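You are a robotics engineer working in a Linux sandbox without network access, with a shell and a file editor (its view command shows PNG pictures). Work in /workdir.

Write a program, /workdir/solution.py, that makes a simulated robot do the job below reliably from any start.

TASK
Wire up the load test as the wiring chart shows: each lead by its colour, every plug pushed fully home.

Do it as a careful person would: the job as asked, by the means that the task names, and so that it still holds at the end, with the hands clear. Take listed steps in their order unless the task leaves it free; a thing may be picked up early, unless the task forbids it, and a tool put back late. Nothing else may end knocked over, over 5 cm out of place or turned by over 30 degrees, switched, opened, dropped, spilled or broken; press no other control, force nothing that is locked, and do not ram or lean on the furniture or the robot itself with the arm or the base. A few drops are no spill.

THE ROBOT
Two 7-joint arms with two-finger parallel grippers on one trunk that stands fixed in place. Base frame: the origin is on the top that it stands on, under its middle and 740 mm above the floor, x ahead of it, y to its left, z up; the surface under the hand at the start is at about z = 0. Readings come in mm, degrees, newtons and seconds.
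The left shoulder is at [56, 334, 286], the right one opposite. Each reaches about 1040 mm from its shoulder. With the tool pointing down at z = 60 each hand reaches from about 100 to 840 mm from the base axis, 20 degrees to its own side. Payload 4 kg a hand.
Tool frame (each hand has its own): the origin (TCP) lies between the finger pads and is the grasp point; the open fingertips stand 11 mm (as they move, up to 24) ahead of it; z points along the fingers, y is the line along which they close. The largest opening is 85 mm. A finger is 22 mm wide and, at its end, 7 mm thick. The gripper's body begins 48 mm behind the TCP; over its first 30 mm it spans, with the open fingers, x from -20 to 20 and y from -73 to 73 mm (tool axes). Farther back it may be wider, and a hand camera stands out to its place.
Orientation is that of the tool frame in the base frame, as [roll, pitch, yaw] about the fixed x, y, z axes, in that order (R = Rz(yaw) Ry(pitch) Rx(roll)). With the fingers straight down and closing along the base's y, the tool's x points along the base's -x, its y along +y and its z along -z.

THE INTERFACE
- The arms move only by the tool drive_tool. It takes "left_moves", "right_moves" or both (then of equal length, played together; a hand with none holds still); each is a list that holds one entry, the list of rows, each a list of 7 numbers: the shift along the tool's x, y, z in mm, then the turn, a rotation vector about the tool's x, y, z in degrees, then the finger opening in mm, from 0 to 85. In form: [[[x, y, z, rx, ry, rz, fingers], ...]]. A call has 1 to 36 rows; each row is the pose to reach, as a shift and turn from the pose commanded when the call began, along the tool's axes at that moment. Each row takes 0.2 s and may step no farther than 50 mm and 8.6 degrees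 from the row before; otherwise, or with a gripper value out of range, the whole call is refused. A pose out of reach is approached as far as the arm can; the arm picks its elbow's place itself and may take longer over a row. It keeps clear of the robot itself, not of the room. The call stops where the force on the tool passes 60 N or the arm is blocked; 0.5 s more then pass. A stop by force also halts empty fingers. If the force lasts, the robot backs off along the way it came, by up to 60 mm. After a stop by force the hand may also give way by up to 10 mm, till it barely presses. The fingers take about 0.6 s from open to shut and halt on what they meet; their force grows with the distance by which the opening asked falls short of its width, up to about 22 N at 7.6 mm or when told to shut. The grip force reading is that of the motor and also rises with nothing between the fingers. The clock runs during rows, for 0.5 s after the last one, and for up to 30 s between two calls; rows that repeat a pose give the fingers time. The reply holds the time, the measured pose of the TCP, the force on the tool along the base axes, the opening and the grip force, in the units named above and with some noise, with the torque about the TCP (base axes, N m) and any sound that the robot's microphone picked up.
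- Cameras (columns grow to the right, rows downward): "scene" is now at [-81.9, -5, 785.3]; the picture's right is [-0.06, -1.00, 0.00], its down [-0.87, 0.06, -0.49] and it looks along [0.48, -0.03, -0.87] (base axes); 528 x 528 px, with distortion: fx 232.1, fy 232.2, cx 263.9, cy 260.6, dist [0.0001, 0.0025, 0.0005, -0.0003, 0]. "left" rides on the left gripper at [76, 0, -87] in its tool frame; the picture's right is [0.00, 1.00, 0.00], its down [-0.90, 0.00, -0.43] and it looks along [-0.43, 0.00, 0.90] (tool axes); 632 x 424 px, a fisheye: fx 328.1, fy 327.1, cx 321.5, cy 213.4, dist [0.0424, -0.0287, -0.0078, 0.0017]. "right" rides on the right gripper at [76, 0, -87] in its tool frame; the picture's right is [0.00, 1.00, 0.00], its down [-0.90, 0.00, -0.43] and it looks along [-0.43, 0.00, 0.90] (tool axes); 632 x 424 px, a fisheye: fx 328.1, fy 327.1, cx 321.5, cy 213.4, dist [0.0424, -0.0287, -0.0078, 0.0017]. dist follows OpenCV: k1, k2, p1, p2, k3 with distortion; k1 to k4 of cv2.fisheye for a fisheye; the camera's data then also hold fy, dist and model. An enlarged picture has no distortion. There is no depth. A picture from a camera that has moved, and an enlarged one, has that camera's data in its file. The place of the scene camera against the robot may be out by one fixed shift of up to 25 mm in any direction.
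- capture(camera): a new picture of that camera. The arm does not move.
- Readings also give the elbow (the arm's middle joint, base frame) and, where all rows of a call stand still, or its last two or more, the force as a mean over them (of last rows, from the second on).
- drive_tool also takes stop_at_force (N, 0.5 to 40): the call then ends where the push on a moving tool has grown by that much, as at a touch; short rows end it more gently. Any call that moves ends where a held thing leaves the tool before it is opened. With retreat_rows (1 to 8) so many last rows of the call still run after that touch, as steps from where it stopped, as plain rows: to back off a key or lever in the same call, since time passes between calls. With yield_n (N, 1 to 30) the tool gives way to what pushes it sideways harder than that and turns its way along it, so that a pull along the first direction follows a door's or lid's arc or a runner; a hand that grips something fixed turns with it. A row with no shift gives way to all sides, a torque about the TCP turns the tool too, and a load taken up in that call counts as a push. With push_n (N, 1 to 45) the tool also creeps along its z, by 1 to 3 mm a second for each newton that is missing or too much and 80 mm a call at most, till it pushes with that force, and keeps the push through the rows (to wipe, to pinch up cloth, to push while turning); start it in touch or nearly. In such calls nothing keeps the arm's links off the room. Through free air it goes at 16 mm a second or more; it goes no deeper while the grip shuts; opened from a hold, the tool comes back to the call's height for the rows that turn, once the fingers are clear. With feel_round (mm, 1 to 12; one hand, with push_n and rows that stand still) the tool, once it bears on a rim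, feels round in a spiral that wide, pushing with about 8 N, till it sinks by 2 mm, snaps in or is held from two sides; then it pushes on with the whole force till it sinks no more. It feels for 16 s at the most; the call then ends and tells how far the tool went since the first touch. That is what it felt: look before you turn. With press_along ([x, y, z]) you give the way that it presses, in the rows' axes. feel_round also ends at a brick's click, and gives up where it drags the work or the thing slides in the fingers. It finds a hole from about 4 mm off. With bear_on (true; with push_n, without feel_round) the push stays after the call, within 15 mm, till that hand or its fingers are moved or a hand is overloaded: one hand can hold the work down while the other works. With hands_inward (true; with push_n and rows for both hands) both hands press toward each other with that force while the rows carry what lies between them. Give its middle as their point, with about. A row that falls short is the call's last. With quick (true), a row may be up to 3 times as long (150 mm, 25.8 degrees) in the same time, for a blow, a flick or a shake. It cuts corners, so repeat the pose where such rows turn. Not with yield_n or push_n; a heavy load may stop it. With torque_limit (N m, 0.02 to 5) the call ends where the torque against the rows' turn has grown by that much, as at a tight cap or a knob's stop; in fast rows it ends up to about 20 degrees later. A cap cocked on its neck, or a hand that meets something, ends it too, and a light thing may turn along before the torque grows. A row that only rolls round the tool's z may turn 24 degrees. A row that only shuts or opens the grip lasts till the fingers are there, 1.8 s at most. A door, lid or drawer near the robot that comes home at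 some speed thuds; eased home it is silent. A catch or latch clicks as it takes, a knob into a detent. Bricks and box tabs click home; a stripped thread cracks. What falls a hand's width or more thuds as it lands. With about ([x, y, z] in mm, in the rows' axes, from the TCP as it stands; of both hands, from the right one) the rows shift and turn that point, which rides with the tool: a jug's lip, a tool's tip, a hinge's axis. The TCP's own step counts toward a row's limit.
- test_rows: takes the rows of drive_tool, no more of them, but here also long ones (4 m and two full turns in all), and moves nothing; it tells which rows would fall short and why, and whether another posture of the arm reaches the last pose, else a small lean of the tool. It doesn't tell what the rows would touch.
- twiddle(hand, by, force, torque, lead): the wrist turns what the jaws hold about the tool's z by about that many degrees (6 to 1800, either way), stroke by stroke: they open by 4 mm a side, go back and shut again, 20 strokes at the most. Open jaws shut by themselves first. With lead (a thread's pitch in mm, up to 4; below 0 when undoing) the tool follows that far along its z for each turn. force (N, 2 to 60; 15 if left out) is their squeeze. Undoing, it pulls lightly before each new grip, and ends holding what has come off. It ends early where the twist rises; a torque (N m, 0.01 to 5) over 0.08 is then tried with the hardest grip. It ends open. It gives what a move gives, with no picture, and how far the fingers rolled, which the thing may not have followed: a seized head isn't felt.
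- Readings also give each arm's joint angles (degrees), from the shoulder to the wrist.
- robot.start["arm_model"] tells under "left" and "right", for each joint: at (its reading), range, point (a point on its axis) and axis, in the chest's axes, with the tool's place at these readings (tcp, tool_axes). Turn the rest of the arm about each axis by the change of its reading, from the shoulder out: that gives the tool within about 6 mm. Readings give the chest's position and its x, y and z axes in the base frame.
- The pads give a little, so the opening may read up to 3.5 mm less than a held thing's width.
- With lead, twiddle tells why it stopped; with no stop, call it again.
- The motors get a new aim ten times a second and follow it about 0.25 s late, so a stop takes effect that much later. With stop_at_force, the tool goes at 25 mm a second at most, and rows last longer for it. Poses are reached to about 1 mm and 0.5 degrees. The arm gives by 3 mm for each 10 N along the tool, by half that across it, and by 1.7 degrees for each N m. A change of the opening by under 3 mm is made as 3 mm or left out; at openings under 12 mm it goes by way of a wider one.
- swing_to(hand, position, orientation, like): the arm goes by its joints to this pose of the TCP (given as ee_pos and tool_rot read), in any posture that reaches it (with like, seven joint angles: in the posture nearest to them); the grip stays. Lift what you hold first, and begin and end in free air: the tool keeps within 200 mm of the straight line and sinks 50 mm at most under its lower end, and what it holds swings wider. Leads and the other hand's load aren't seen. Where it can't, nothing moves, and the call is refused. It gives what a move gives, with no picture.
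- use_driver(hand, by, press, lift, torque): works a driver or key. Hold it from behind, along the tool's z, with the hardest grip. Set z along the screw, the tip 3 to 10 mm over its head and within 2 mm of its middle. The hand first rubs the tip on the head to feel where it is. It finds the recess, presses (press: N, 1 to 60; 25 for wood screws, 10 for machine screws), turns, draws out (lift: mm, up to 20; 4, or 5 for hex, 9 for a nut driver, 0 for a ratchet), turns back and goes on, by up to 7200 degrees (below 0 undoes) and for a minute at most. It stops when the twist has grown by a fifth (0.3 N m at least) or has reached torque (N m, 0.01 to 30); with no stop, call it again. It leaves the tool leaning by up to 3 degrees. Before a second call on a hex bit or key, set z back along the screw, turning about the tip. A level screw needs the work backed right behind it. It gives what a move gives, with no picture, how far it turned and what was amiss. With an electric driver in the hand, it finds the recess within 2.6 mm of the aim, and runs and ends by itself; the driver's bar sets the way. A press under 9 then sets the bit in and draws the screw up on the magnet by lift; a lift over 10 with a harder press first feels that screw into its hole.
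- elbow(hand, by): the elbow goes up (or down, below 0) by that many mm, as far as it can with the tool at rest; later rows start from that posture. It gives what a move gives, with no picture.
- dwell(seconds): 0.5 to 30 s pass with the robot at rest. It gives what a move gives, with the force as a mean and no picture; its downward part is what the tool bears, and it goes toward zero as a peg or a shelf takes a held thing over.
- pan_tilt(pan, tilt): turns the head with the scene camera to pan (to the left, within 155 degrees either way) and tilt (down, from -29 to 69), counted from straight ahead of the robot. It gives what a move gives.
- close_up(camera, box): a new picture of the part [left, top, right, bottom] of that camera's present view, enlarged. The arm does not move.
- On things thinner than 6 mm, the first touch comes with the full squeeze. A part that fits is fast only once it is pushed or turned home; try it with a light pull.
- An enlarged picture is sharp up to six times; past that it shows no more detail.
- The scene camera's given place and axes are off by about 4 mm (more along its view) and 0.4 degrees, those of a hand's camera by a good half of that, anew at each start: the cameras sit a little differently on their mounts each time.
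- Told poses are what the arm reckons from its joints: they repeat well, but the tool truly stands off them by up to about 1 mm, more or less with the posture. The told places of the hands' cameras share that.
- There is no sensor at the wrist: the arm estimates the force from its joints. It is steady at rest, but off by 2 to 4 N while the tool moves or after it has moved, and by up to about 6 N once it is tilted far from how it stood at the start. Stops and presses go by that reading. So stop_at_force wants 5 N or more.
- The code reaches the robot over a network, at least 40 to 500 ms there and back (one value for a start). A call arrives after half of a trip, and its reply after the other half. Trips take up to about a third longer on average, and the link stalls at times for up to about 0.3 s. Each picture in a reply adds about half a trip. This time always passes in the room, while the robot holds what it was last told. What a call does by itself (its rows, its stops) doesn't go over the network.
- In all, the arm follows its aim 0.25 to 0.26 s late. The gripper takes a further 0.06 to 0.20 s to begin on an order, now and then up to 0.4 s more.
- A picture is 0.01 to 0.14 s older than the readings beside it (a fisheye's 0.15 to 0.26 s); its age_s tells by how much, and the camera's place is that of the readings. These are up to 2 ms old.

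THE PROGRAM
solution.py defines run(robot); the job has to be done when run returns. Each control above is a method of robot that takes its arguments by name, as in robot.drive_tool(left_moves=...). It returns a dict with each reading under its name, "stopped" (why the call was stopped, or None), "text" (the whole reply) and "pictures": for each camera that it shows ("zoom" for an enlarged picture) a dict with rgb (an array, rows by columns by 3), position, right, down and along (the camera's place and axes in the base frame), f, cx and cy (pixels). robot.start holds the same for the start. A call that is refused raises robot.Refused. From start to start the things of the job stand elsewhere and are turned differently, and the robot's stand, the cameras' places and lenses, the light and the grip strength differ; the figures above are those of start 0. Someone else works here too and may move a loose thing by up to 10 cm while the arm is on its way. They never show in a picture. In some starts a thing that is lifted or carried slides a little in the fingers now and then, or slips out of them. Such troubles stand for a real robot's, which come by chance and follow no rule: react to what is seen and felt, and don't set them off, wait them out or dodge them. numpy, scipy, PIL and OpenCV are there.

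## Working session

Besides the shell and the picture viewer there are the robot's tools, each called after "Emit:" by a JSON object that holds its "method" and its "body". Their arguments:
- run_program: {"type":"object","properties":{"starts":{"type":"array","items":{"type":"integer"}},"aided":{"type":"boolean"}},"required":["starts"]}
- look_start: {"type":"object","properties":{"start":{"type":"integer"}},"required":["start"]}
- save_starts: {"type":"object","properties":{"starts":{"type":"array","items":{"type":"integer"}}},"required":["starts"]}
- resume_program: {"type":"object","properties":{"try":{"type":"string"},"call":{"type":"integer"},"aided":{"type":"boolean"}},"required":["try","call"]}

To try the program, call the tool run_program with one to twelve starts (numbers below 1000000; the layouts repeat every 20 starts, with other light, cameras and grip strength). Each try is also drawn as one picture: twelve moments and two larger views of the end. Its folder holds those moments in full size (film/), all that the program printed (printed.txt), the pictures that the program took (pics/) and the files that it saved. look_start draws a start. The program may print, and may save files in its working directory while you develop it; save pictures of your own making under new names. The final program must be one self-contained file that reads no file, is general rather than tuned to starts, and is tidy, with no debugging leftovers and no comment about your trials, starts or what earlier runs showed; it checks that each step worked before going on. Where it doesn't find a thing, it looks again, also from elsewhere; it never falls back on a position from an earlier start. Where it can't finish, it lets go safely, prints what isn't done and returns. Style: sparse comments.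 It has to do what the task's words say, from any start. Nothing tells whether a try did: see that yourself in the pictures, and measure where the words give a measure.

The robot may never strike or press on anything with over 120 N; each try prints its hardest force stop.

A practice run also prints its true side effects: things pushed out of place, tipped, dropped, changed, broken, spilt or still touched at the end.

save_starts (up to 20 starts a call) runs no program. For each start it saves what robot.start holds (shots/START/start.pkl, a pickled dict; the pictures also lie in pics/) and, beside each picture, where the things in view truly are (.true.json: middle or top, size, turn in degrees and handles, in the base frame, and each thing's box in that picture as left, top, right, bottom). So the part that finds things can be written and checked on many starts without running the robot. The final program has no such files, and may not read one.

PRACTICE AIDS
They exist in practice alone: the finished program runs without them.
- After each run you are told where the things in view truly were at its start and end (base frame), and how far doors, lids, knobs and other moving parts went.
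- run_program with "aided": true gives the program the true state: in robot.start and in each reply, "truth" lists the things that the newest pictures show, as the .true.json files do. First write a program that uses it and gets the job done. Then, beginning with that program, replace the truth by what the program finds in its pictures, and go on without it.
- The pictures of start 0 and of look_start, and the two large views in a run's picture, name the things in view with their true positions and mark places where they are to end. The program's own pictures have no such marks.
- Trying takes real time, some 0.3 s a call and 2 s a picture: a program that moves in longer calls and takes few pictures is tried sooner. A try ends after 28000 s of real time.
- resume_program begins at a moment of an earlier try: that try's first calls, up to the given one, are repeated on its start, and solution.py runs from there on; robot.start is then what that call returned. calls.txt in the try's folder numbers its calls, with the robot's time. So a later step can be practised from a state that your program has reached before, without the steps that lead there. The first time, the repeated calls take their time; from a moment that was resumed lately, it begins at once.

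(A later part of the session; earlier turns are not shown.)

View /workdir/dev/m0.png

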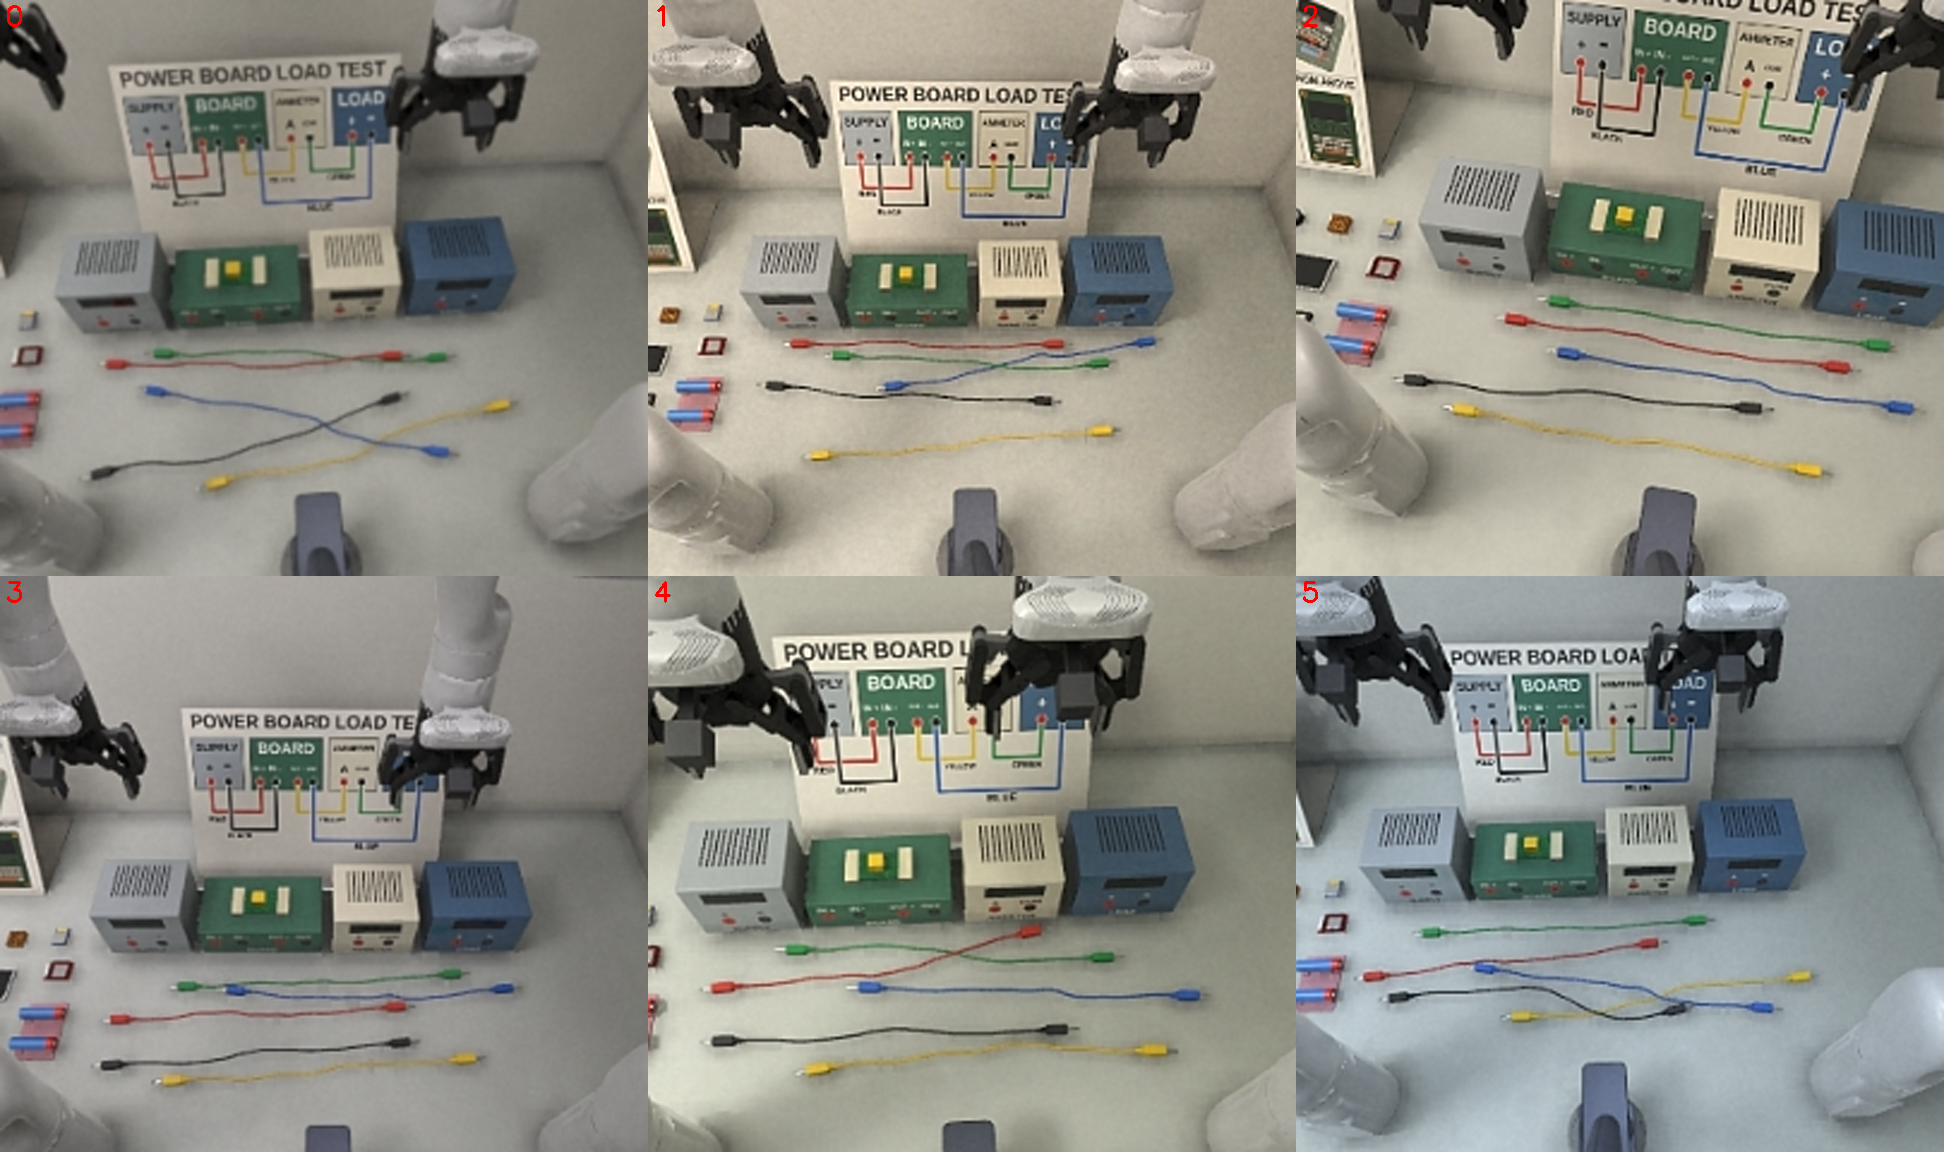

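View /workdir/dev/m1.png

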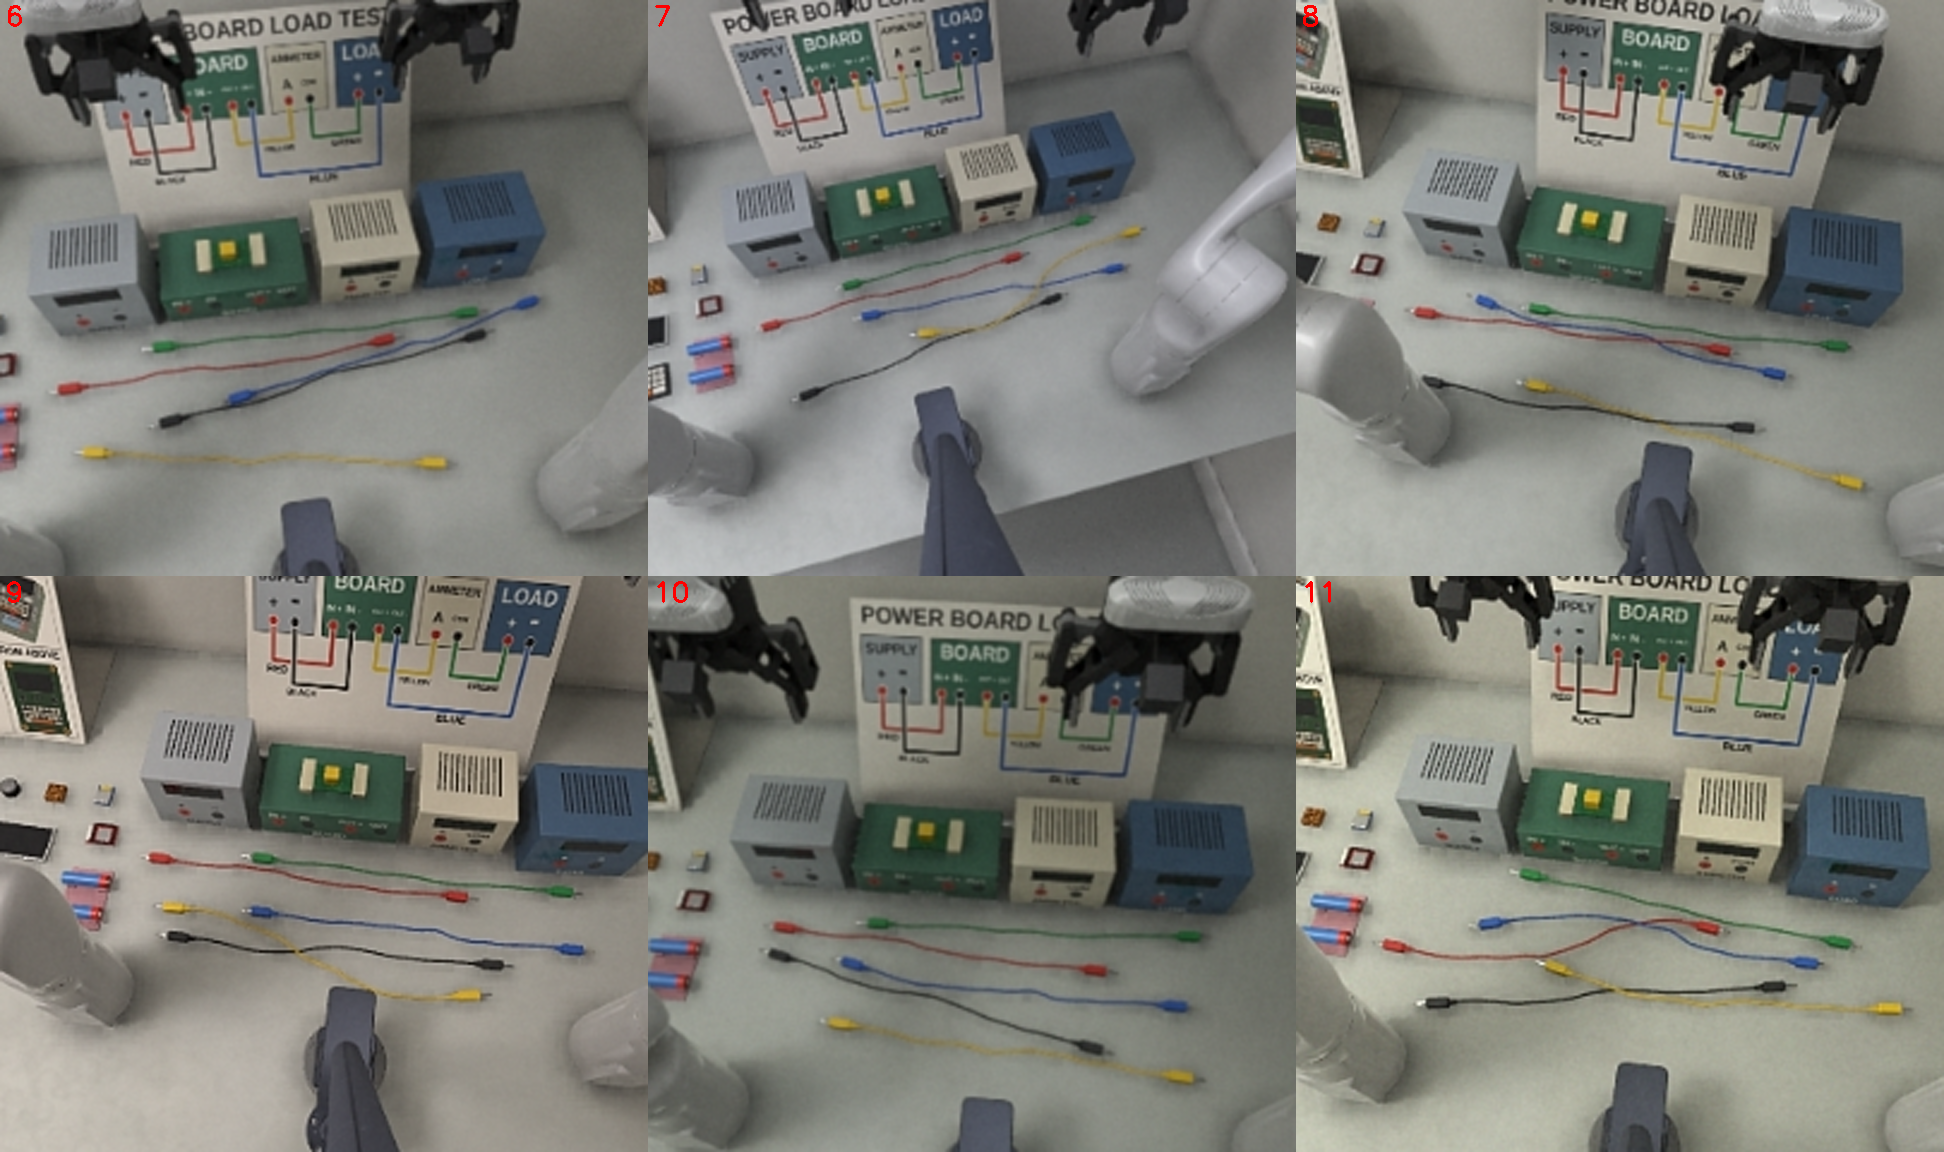

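View /workdir/dev/m2.png

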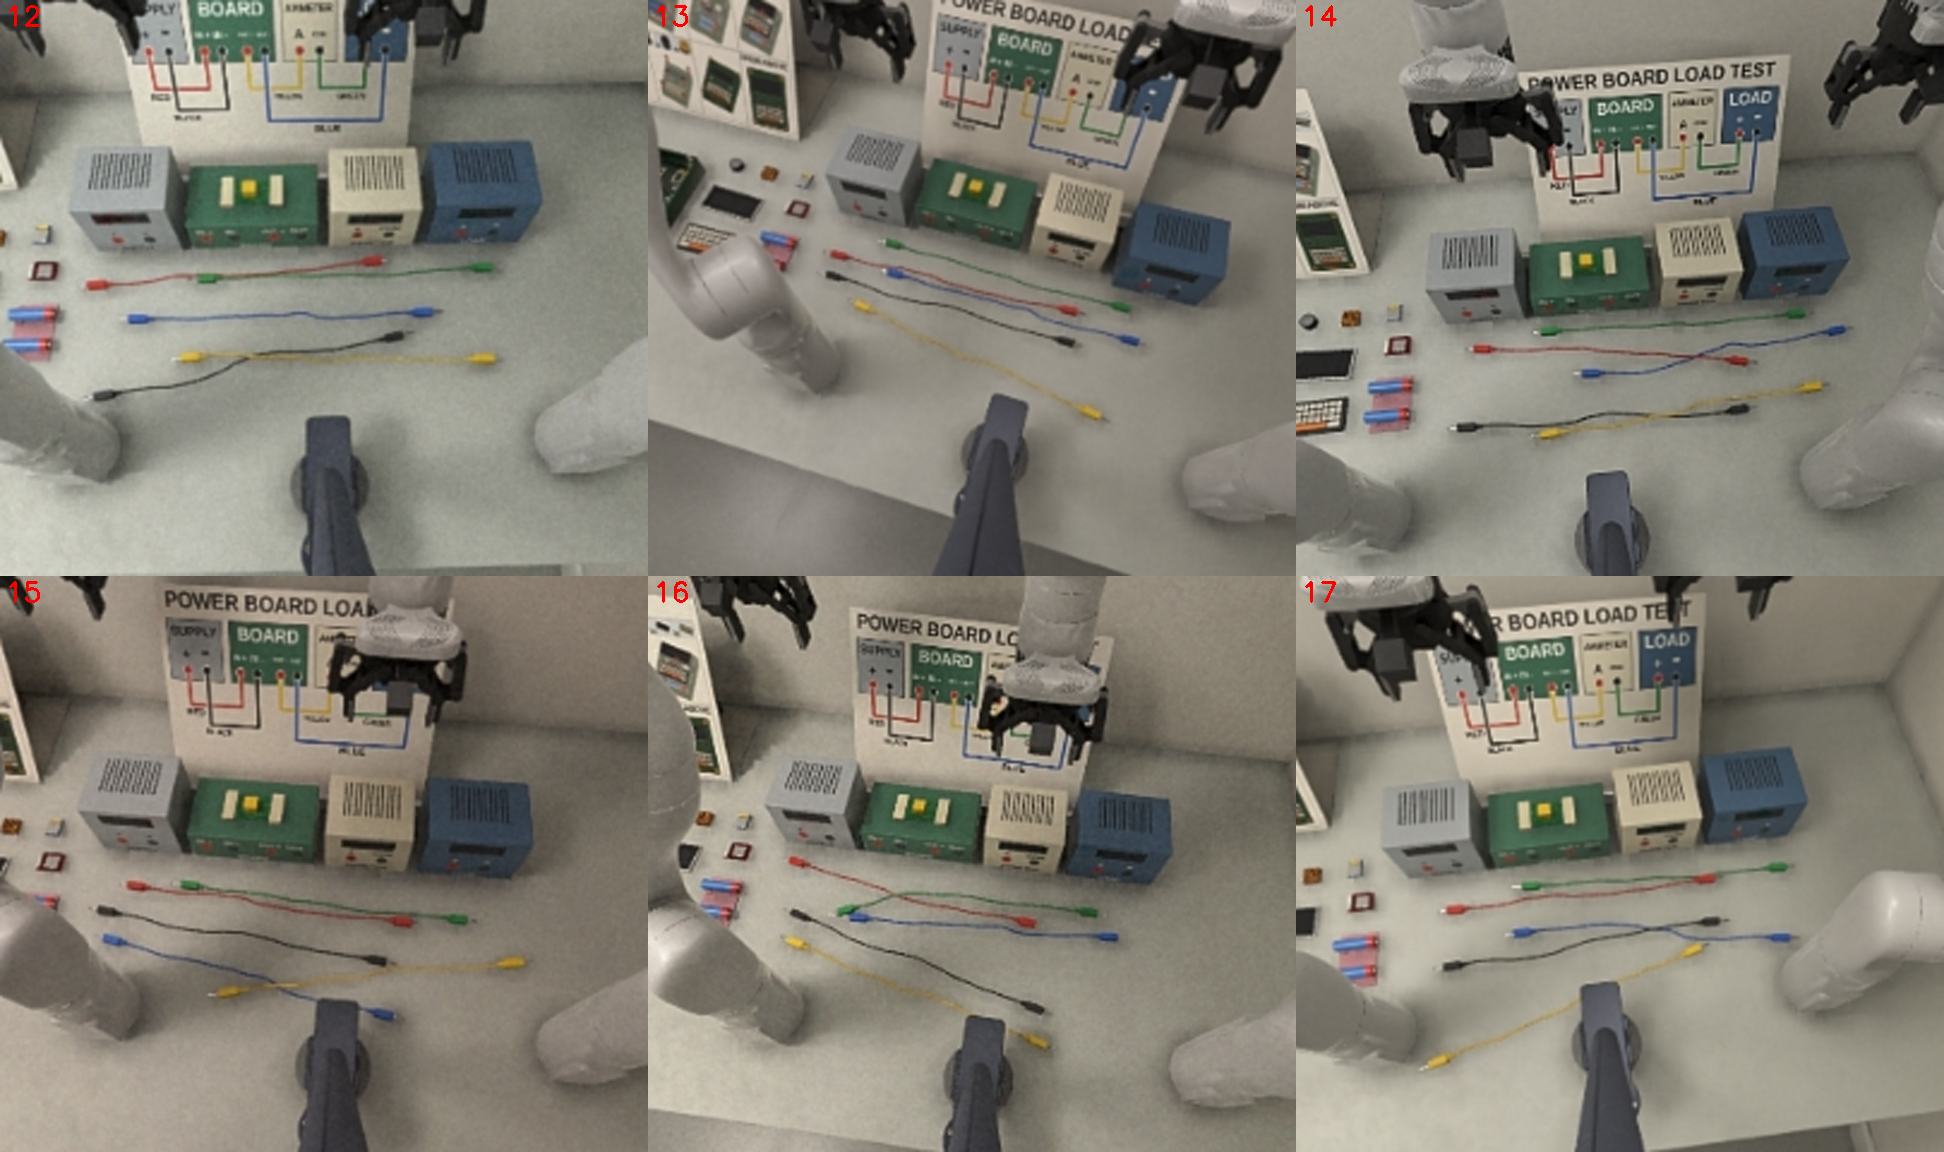

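```bash
cd /workdir; cat > solution.py <<'E'
import numpy as np, pickle, os
from scipy.spatial.transform import Rotation as Rot

def rot_of(rpy): return Rot.from_euler('xyz', rpy, degrees=True).as_matrix()
def tool(head, tilt, flip=False):
    t=np.radians(tilt); h=np.radians(head)
    f=np.array([np.cos(h),np.sin(h),0]); up=np.array([0,0,1.])
    z=f*np.sin(t)-up*np.cos(t); x=-f*np.cos(t)-up*np.sin(t)
    if flip: x=-x
    return np.column_stack([x,np.cross(z,x),z])
def run(robot):
    print(os.getcwd(), os.listdir('.'), os.path.exists('/workdir/dev'))
    st=robot.start
    def go(h,p,R,g):
        nonlocal st
        p0=np.array(st[h+'_ee_pos']); R0=rot_of(st[h+'_tool_rot'])
        d=R0.T@(np.array(p)-p0); w=Rot.from_matrix(R0.T@R).as_rotvec(degrees=True)
        n=int(max(np.linalg.norm(d)/45,np.linalg.norm(w)/8))+1
        rows=[[*map(float,d*k/n),*map(float,w*k/n),g] for k in range(1,n+1)]
        print(robot.test_rows(**{h+'_moves':[rows]})['text'])
        st=robot.drive_tool(**{h+'_moves':[rows]})
        print(st['text']); print(list(st['pictures']))
    r=robot.close_up(camera='scene',box=[165,135,305,275]); print(r['text']); print({k:(v if k!='rgb' else v.shape) for k,v in r['pictures']['zoom'].items()})
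    r=robot.close_up(camera='scene',box=[150,200,260,310])
    r=robot.close_up(camera='scene',box=[250,200,360,310])
    go('right',[250,-150,200],tool(0,30),85)
    go('right',[250,-150,110],tool(0,35),85)
    r=robot.capture(camera='right'); print(r['text'])
    r=robot.close_up(camera='right',box=[100,50,420,300]);print({k:(v if k!='rgb' else v.shape) for k,v in r['pictures']['zoom'].items()})
    go('left',[250,200,200],tool(0,30),85)
    go('left',[250,200,110],tool(0,35),85)
    r=robot.capture(camera='left')
    r=robot.close_up(camera='left',box=[100,50,420,300])
    go('left',[330,297,60],tool(0,0),40)
    r=robot.capture(camera='left')
    r=robot.close_up(camera='left',box=[220,130,420,300])
    r=robot.capture(camera='scene')
E
```

```text
(no output)
```

```bash
cd /workdir; sed -i 's/\[330,297,60\]/[312,297,60]/' solution.py
```

```text
(no output)
```

Emit:
{"method": "run_program", "body": {"starts": [0], "aided": true}}

```text
start 0: the program ran to its end; ended at 9 s after 20 calls; force stops 0; side effects: none; picture: runs/003_start0/film.png
truly, at the start (base frame, mm): red test lead middle [301.0, 82.0, 3.0]; red plug middle [312.0, 297.0, 6.0], turned 144.0 degrees; red plug middle [299.0, -133.0, 6.0], turned -93.0 degrees; black test lead middle [175.0, 86.0, 3.0]; black plug middle [144.0, 297.0, 6.0], turned -158.0 degrees; black plug middle [229.0, -122.0, 6.0], turned -49.0 degrees; yellow test lead middle [161.0, -71.0, 2.0]; yellow plug middle [119.0, 138.0, 6.0], turned -148.0 degrees; yellow plug middle [207.0, -279.0, 6.0], turned -84.0 degrees; green test lead middle [310.0, 12.0, 2.0]; green plug middle [326.0, 226.0, 6.0], turned 62.0 degrees; green plug middle [291.0, -201.0, 6.0], turned -161.0 degrees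; blue test lead middle [207.0, 27.0, 3.0]; blue plug middle [264.0, 233.0, 6.0], turned 45.0 degrees; blue plug middle [143.0, -178.0, 6.0], turned -108.0 degrees; dummy load middle [423.0, -235.0, 55.0], turned -90.0 degrees
truly, at the end (base frame, mm): red test lead middle [301.0, 82.0, 3.0]; red plug middle [312.0, 297.0, 6.0], turned 144.0 degrees; red plug middle [299.0, -133.0, 6.0], turned -93.0 degrees; black test lead middle [175.0, 86.0, 3.0]; black plug middle [144.0, 297.0, 6.0], turned -158.0 degrees; black plug middle [229.0, -122.0, 6.0], turned -49.0 degrees; yellow test lead middle [161.0, -71.0, 2.0]; yellow plug middle [119.0, 138.0, 6.0], turned -148.0 degrees; yellow plug middle [207.0, -279.0, 6.0], turned -84.0 degrees; green test lead middle [310.0, 12.0, 2.0]; green plug middle [326.0, 226.0, 6.0], turned 62.0 degrees; green plug middle [291.0, -201.0, 6.0], turned -161.0 degrees; blue test lead middle [207.0, 27.0, 3.0]; blue plug middle [264.0, 233.0, 6.0], turned 45.0 degrees; blue plug middle [143.0, -178.0, 6.0], turned -108.0 degrees; bench ammeter middle [423.0, -77.0, 50.0], turned -90.0 degrees
3.9, 675.1]
left joints allow a turn about the tool's z of: [150.0, -260.0]
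chest position: [0.2, -0.0, 285.6]
chest axes: [[1.0, 0.0, 0.0], [0.0, 1.0, 0.0], [0.0, 0.0, 1.0]]
head pan, tilt: [-3.7, 61.0]
[]
left hand would fall short: row 1, 2, 3 (row 1: joint 4 at its end (1 is at the shoulder); short by 32.0 mm and 2.0 degrees; no clear posture reaches the last pose from here; it does with the tool turned by [0.0, 30.0, 0.0] degrees about the base axes)
clock: 7.5
left_ee_pos: [261.6, 205.7, 208.6]
left_tool_rot: [179.9, 28.2, 179.9]
left_wrist_force: [-1.7, 0.1, 0.7]
left_torque: [0.07, -0.33, 0.03]
left_finger_gap: 85.3
left_grip_force: 0.2
left_joint angles: [-65.2, 16.0, -136.7, 144.9, 52.2, 50.5, 72.4]
left_elbow: [92.1, 438.0, 691.1]
left hand out of reach, approached as far as the arm can: row 1 (row 1: joint 4 at its end (1 is at the shoulder); short by 32.0 mm and 2.0 degrees)
right_ee_pos: [250.3, -149.1, 168.9]
right_tool_rot: [-179.6, 31.4, -179.7]
right_wrist_force: [0.5, 1.0, 1.1]
right_torque: [0.04, 0.14, 0.04]
right_finger_gap: 85.3
right_grip_force: 0.0
right_joint angles: [-32.5, -21.4, -90.5, 144.8, 17.5, 19.9, 103.4]
right_elbow: [-81.0, -253.9, 675.1]
left joints allow a turn about the tool's z of: [150.0, -250.0]
chest position: [0.2, -0.0, 285.6]
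chest axes: [[1.0, 0.0, 0.0], [0.0, 1.0, 0.0], [0.0, 0.0, 1.0]]
head pan, tilt: [-3.7, 61.0]
[]
left hand would fall short: row 1, 2, 3, 4 (row 1: joint 4 at its end (1 is at the shoulder); short by 32.0 mm and 5.0 degrees; another posture of the arm reaches the last pose)
clock: 8.9
left_ee_pos: [263.3, 207.5, 205.0]
left_tool_rot: [179.9, 27.4, 179.9]
left_wrist_force: [-1.0, 0.8, 0.0]
left_torque: [-0.16, -0.23, -0.05]
left_finger_gap: 39.4
left_grip_force: 0.2
left_joint angles: [-52.6, 19.2, -127.8, 144.9, 54.5, 54.5, 68.0]
left_elbow: [129.0, 446.0, 684.9]
left hand out of reach, approached as far as the arm can: row 1 (row 1: joint 4 at its end (1 is at the shoulder); short by 32.0 mm and 5.0 degrees)
right_ee_pos: [250.4, -149.0, 167.9]
right_tool_rot: [-179.6, 31.4, -179.7]
right_wrist_force: [0.3, 1.0, 1.4]
right_torque: [-0.08, 0.06, 0.04]
right_finger_gap: 85.3
right_grip_force: 0.0
right_joint angles: [-33.0, -21.5, -91.0, 144.9, 17.4, 19.6, 103.4]
right_elbow: [-81.0, -252.9, 675.0]
left joints allow a turn about the tool's z of: [150.0, -250.0]
chest position: [0.2, -0.0, 285.6]
chest axes: [[1.0, 0.0, 0.0], [0.0, 1.0, 0.0], [0.0, 0.0, 1.0]]
head pan, tilt: [-3.7, 61.0]
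[]
```

```bash
cd /workdir; ls runs/003_start0 runs/003_start0/*/; cat runs/003_start0/calls.txt; head -c 3500 runs/003_start0/printed.txt
```

```text
runs/003_start0:
calls.txt
film
film.png
pics
printed.txt
solution.py

runs/003_start0/film/:
00_0s.png
01_0s.png
02_6s.png
03_6s.png
04_6s.png
05_6s.png
06_9s.png
07_9s.png
08_9s.png
09_9s.png
10_9s.png
11_9s.png

runs/003_start0/pics/:
000_left.json
000_left.png
000_right.json
000_right.png
000_scene.json
000_scene.png
001_zoom.json
001_zoom.png
002_zoom.json
002_zoom.png
003_zoom.json
003_zoom.png
008_right.json
008_right.png
009_zoom.json
009_zoom.png
015_left.json
015_left.png
016_zoom.json
016_zoom.png
019_left.json
019_left.png
020_zoom.json
020_zoom.png
021_scene.json
021_scene.png
1 0.2 s close_up
2 0.3 s close_up
3 0.4 s close_up
4 0.5 s test_rows
5 2.1 s drive_tool
6 2.1 s test_rows
7 3.3 s drive_tool
8 3.4 s capture
9 3.5 s close_up
10 3.6 s test_rows
11 6.3 s drive_tool
12 6.4 s test_rows
13 7.5 s drive_tool
14 7.5 s capture
15 7.7 s close_up
16 7.8 s test_rows
17 8.9 s drive_tool
18 8.9 s capture
19 9.0 s close_up
20 9.1 s capture
/workdir/runs/003_start0 ['.link', 'solution.py', 'printed.txt', 'pics'] True
3.77 times; it has an f, cx and cy of its own
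{'position': array([-81.9,  -5. , 785.3]), 'right': array([-0.0642, -0.9979,  0.    ]), 'down': array([-0.8725,  0.0561, -0.4855]), 'along': array([ 0.4844, -0.0312, -0.8743]), 'f': 875.2, 'cx': 372.7, 'cy': 473.6, 'age_s': 0.1, 'rgb': (528, 528, 3)}
every row is in reach
clock: 2.1
left_ee_pos: [449.8, 305.3, 370.8]
left_tool_rot: [-180.0, 0.0, -179.9]
left_wrist_force: [0.1, 0.1, 0.8]
left_torque: [-0.04, -0.01, 0.02]
left_finger_gap: 85.3
left_grip_force: 0.0
left_joint angles: [-46.5, 31.5, -86.2, 81.5, 31.6, 95.2, 144.1]
left_elbow: [198.8, 492.8, 647.9]
right_ee_pos: [249.7, -150.5, 200.5]
right_tool_rot: [-179.7, 30.4, -180.0]
right_wrist_force: [1.0, 0.6, 0.8]
right_torque: [-0.01, 0.23, 0.2]
right_finger_gap: 85.3
right_grip_force: 0.1
right_joint angles: [-16.9, -20.4, -73.6, 140.7, 12.7, 29.5, 111.3]
right_elbow: [-88.0, -294.8, 678.0]
right joints allow a turn about the tool's z of: [220.0, -100.0]
chest position: [0.2, -0.0, 285.6]
chest axes: [[1.0, 0.0, 0.0], [0.0, 1.0, 0.0], [0.0, 0.0, 1.0]]
head pan, tilt: [-3.7, 61.0]
[]
right hand would fall short: row 2, 3 (row 2: joint 4 at its end (1 is at the shoulder); short by 28.0 mm and 2.0 degrees; no clear posture reaches the last pose from here; it does with the tool turned by [-12.0, 0.0, -9.0] degrees about the base axes)
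clock: 3.3
left_ee_pos: [449.7, 305.3, 370.9]
left_tool_rot: [-180.0, 0.1, -179.9]
left_wrist_force: [0.0, 0.1, 0.9]
left_torque: [-0.04, -0.02, 0.01]
left_finger_gap: 85.3
left_grip_force: 0.0
left_joint angles: [-46.5, 31.5, -86.2, 81.5, 31.6, 95.2, 144.1]
left_elbow: [198.8, 492.8, 647.9]
right_ee_pos: [250.3, -149.1, 168.9]
right_tool_rot: [-179.6, 31.4, -179.7]
right_wrist_force: [0.5, 1.0, 1.1]
right_torque: [0.04, 0.14, 0.05]
right_finger_gap: 85.3
right_grip_force: 0.1
right_joint angles: [-32.5, -21.4, -90.5, 144.8, 17.5, 20.0, 103.4]
right_elbow: [-81.0, -253.9, 675.1]
right hand out of reach, approached as far as the arm can: row 2 (row 2: joint 4 at its end (1 is at the shoulder); short by 28.0 mm and 2.0 degrees)
right joints allow a turn about the tool's z of: [360.0, -100.0]
chest position: [0.2, -0.0, 285.6]
chest axes: [[1.0, 0.0, 0.0], [0.0, 1.0, 0.0], [0.0, 0.0, 1.0]]
head pan, tilt: [-3.7, 61.0]
[]
taken
{'position': array([ 141.5, -149.8,  204.3]), 'right': array([-0.0022,  1.    , -0.0069]), 'down': array([0.5464, 0.007 , 0.8375]), 'along': array([ 0.8375, -0.0019, -0.5464]), 'f': 521.6, 'cx': 457.0, 'cy': 402.3, 'age_s': 0.183, 'rgb': (632, 632, 3)}
left hand would fall short: row 7 (row 7: joint 4 at its end (1 is at the shoulder); short by 17.0 mm and 2.0 degrees; no clear posture reaches the last pose from here; it does with the tool turned by [0.0, 15.0, 0.0] degrees about the base axes)
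clock: 6.3
left_ee_pos: [261.5, 205.9, 210.0]
left_tool_rot: [179.9, 28.2, 180.0]
left_wrist_force: [-2.0, 0.0, 1.7]
left_torque: [0.02, -0.31, 0.01]
left_finger_gap: 85.3
left_grip_force: 0.0
left_joint angles: [-76.2, 14.6, -144.2, 144.9, 50.1, 47.6, 76.9]
left_elbow: [68.0, 434.0, 694.0]
left hand out of reach, approached as far as the arm can: row 7 (row 7: joint 4 at its end (1 is at the shoulder); short by 17.0 mm and 2.0 degrees)
right_ee_pos: [250.3, -149.1, 168.9]
right_tool_rot: [-179.6, 31.4, -179.7]
right_wrist_force: [0.6, 1.0, 1.0]
right_torque: [0.03, 0.14, 0.05]
right_finger_gap: 85.3
right_grip_force: 0.0
```

View /workdir/runs/003_start0/film.png

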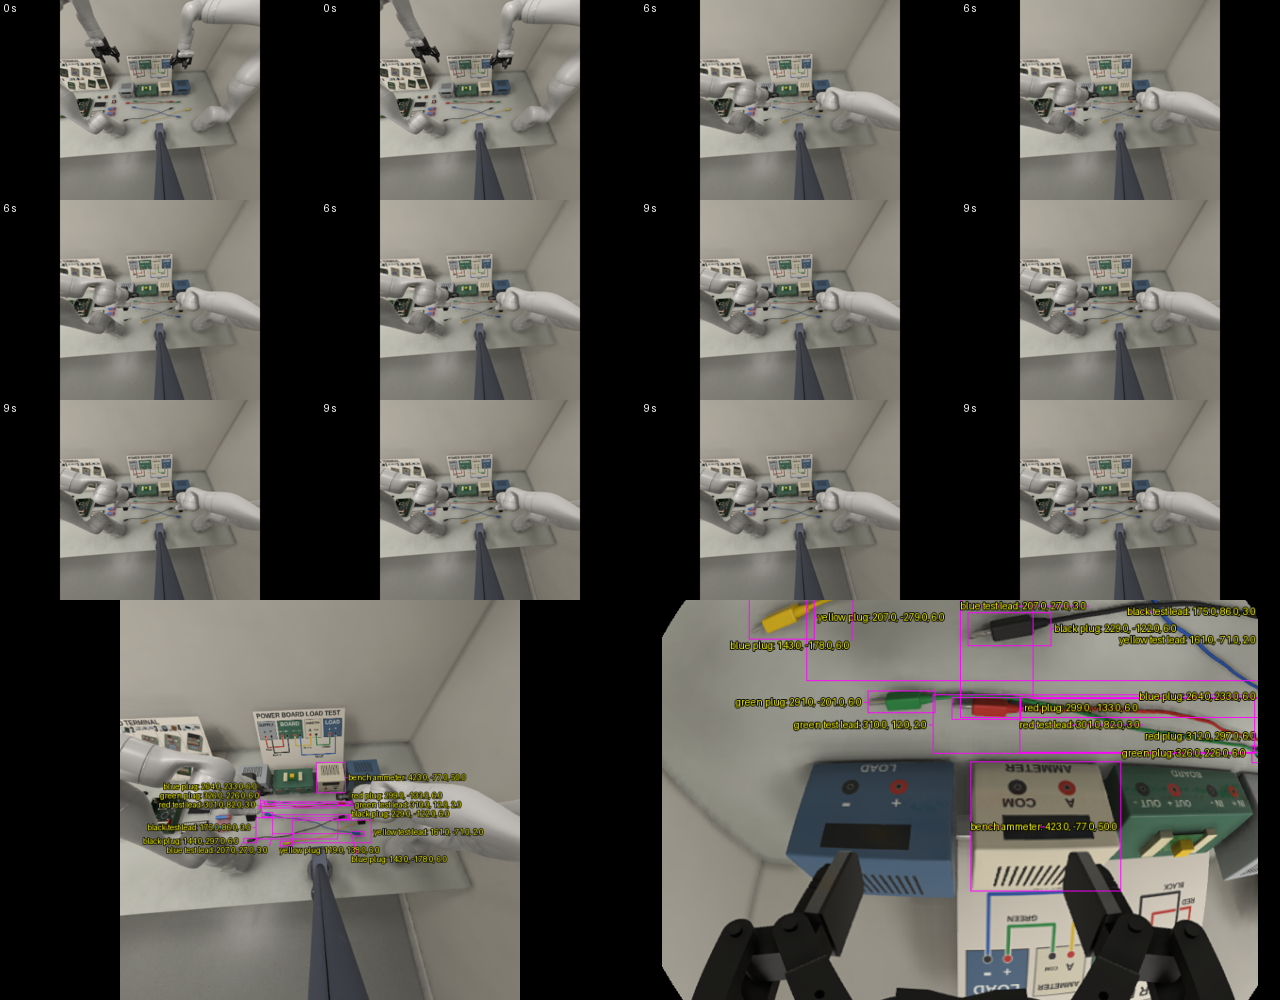

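```bash
cd /workdir; cat > dev/cat.py <<'E'
import sys, cv2, numpy as np
out=sys.argv[1]; cols=int(sys.argv[2]); H=int(sys.argv[3])
ims=[]
for f in sys.argv[4:]:
    im=cv2.imread(f); s=H/im.shape[0]; im=cv2.resize(im,None,fx=s,fy=s,interpolation=cv2.INTER_AREA if s<1 else cv2.INTER_CUBIC)[:H]
    if im.shape[0]<H: im=np.pad(im,((0,H-im.shape[0]),(0,0),(0,0)))
    cv2.putText(im,f.split('/')[-1][:-4],(4,16),0,0.5,(255,0,255),1); ims.append(im)
rows=[np.hstack(ims[i:i+cols]) for i in range(0,len(ims),cols)]
W=max(r.shape[1] for r in rows)
cv2.imwrite(out,np.vstack([np.pad(r,((0,0),(0,W-r.shape[1]),(0,0))) for r in rows]))
E
P=runs/003_start0/pics; python3 dev/cat.py dev/v.png 3 600 $P/001_zoom.png $P/002_zoom.png $P/003_zoom.png $P/009_zoom.png $P/016_zoom.png $P/020_zoom.png
```

```text
(no output)
```

View /workdir/dev/v.png

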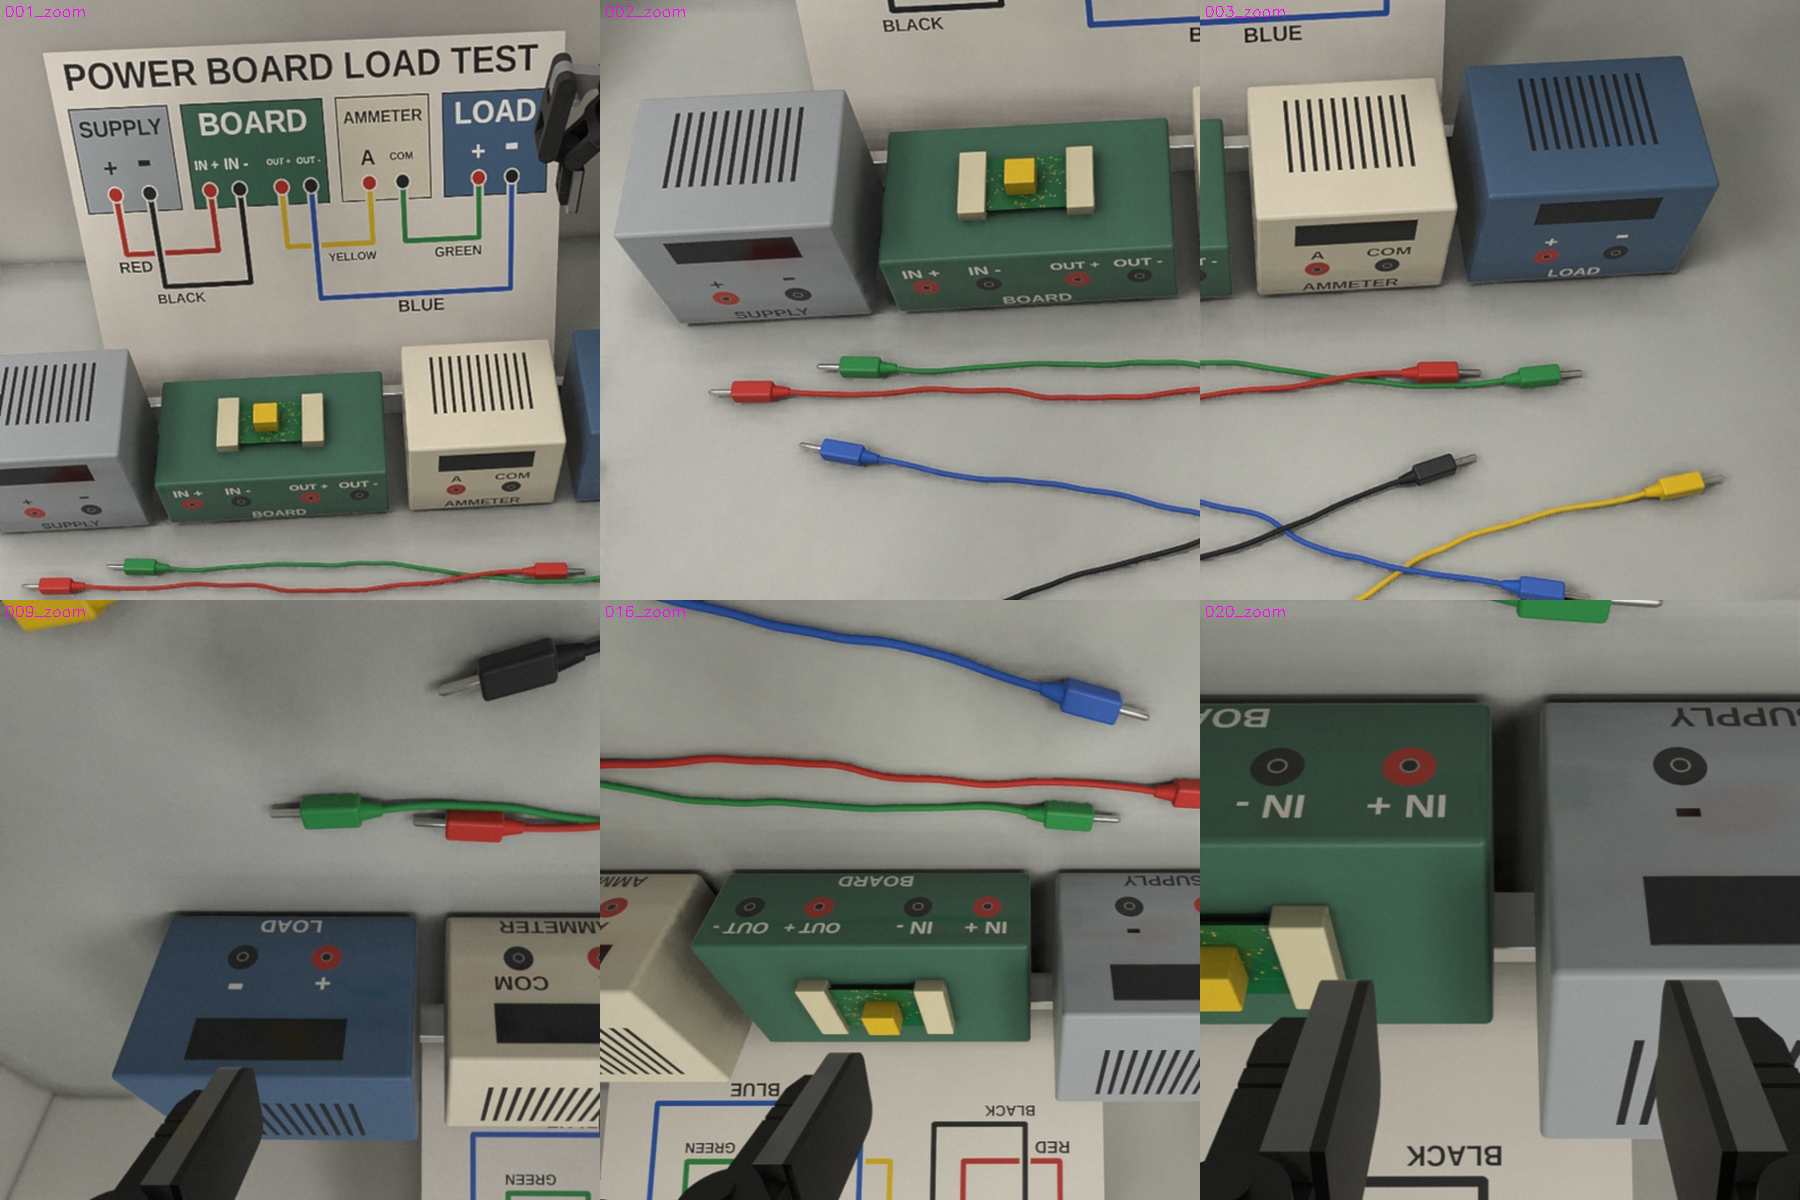

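```bash
cd /workdir; cat > dev/util.py <<'E'
import json, cv2, numpy as np
def load(path):
    path=path.replace('.png','').replace('.json','')
    c=json.load(open(path+'.json'))
    for k in ('position','right','down','along','dist'):
        if k in c: c[k]=np.array(c[k],float)
    c['rgb']=cv2.imread(path+'.png')[:,:,::-1].copy()
    return c
def project(c,P):
    d=np.asarray(P,float)-c['position']
    x,y,z=d@c['right'],d@c['down'],d@c['along']
    a,b=x/z,y/z; m=c.get('model')
    if m=='fisheye':
        r=np.hypot(x,y)+1e-9; t=np.arctan2(r,z); k=c['dist']
        s=t*(1+k[0]*t**2+k[1]*t**4+k[2]*t**6+k[3]*t**8)/r; a,b=x*s,y*s
    elif m=='radial':
        k=c['dist']; r2=a*a+b*b; s=1+k[0]*r2+k[1]*r2**2+k[4]*r2**3
        a,b=a*s+2*k[2]*a*b+k[3]*(r2+2*a*a), b*s+k[2]*(r2+2*b*b)+2*k[3]*a*b
    return np.stack([c['f']*a+c['cx'],c.get('fy',c['f'])*b+c['cy']],-1)
def warp(c,o,u,v,nu,nv,step):
    j,i=np.meshgrid(np.arange(nu),np.arange(nv))
    P=np.array(o,float)+j[...,None]*step*np.array(u,float)+i[...,None]*step*np.array(v,float)
    q=project(c,P).astype(np.float32)
    return cv2.remap(c['rgb'],q[...,0],q[...,1],cv2.INTER_CUBIC)
def save(p,im): cv2.imwrite(p,np.ascontiguousarray(im[:,:,::-1]))
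E
cat > dev/t1.py <<'E'
import sys; sys.path.insert(0,'/workdir/dev')
from util import *
P='runs/003_start0/pics/'
rows=[]
for n in ['002_zoom','003_zoom','009_zoom','016_zoom','020_zoom']:
    c=load(P+n); im=warp(c,[368,370,130],[0,-1,0],[0,0,-1],1750,350,0.4)
    for y in range(350,-330,-50):
        u=int((370-y)/0.4); cv2.line(im,(u,335),(u,350),(255,0,255),1); cv2.putText(im,str(y),(u+2,348),0,0.4,(255,0,255),1)
    for z in range(0,130,10):
        v=int((130-z)/0.4); cv2.line(im,(0,v),(20,v),(255,0,255),1)
    rows.append(im)
save('dev/v.png',np.vstack([np.maximum(rows[0],rows[1]),np.maximum(rows[2],rows[3]),rows[4]]))
E
python3 dev/t1.py
```

```text
(no output)
```

View /workdir/dev/v.png

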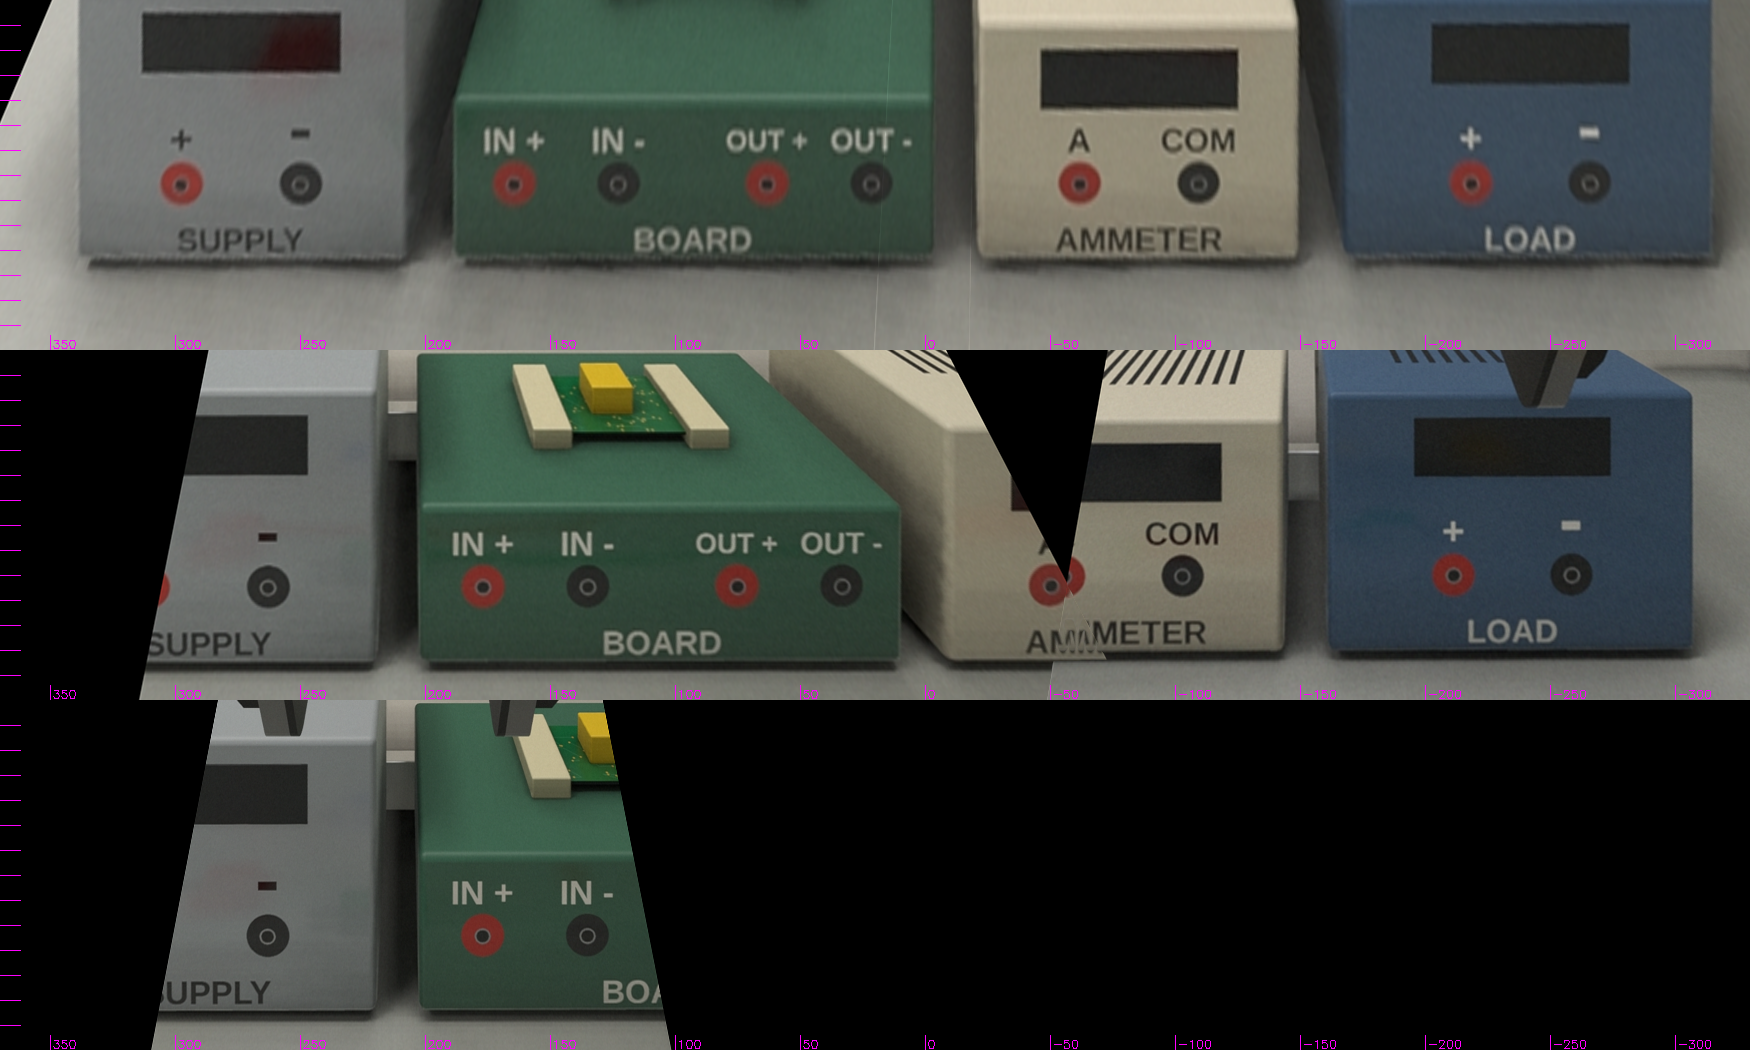

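```bash
cd /workdir; cat > dev/t1.py <<'E'
import sys; sys.path.insert(0,'/workdir/dev')
from util import *
P='runs/003_start0/pics/'
rows=[]
for n,(x,y) in [('009_zoom',(291,-201)),('016_zoom',(326,226)),('002_zoom',(335,215))]:
    c=load(P+n); im=warp(c,[x+20,y+50,6],[0,-1,0],[-1,0,0],1000,400,0.1)
    for u in range(0,1000,50): cv2.line(im,(u,385),(u,400),(255,0,255),1)
    for v in range(0,400,50): cv2.line(im,(0,v),(15,v),(255,0,255),1)
    rows.append(im)
save('dev/v.png',np.vstack(rows))
E
python3 dev/t1.py
```

```text
(no output)
```

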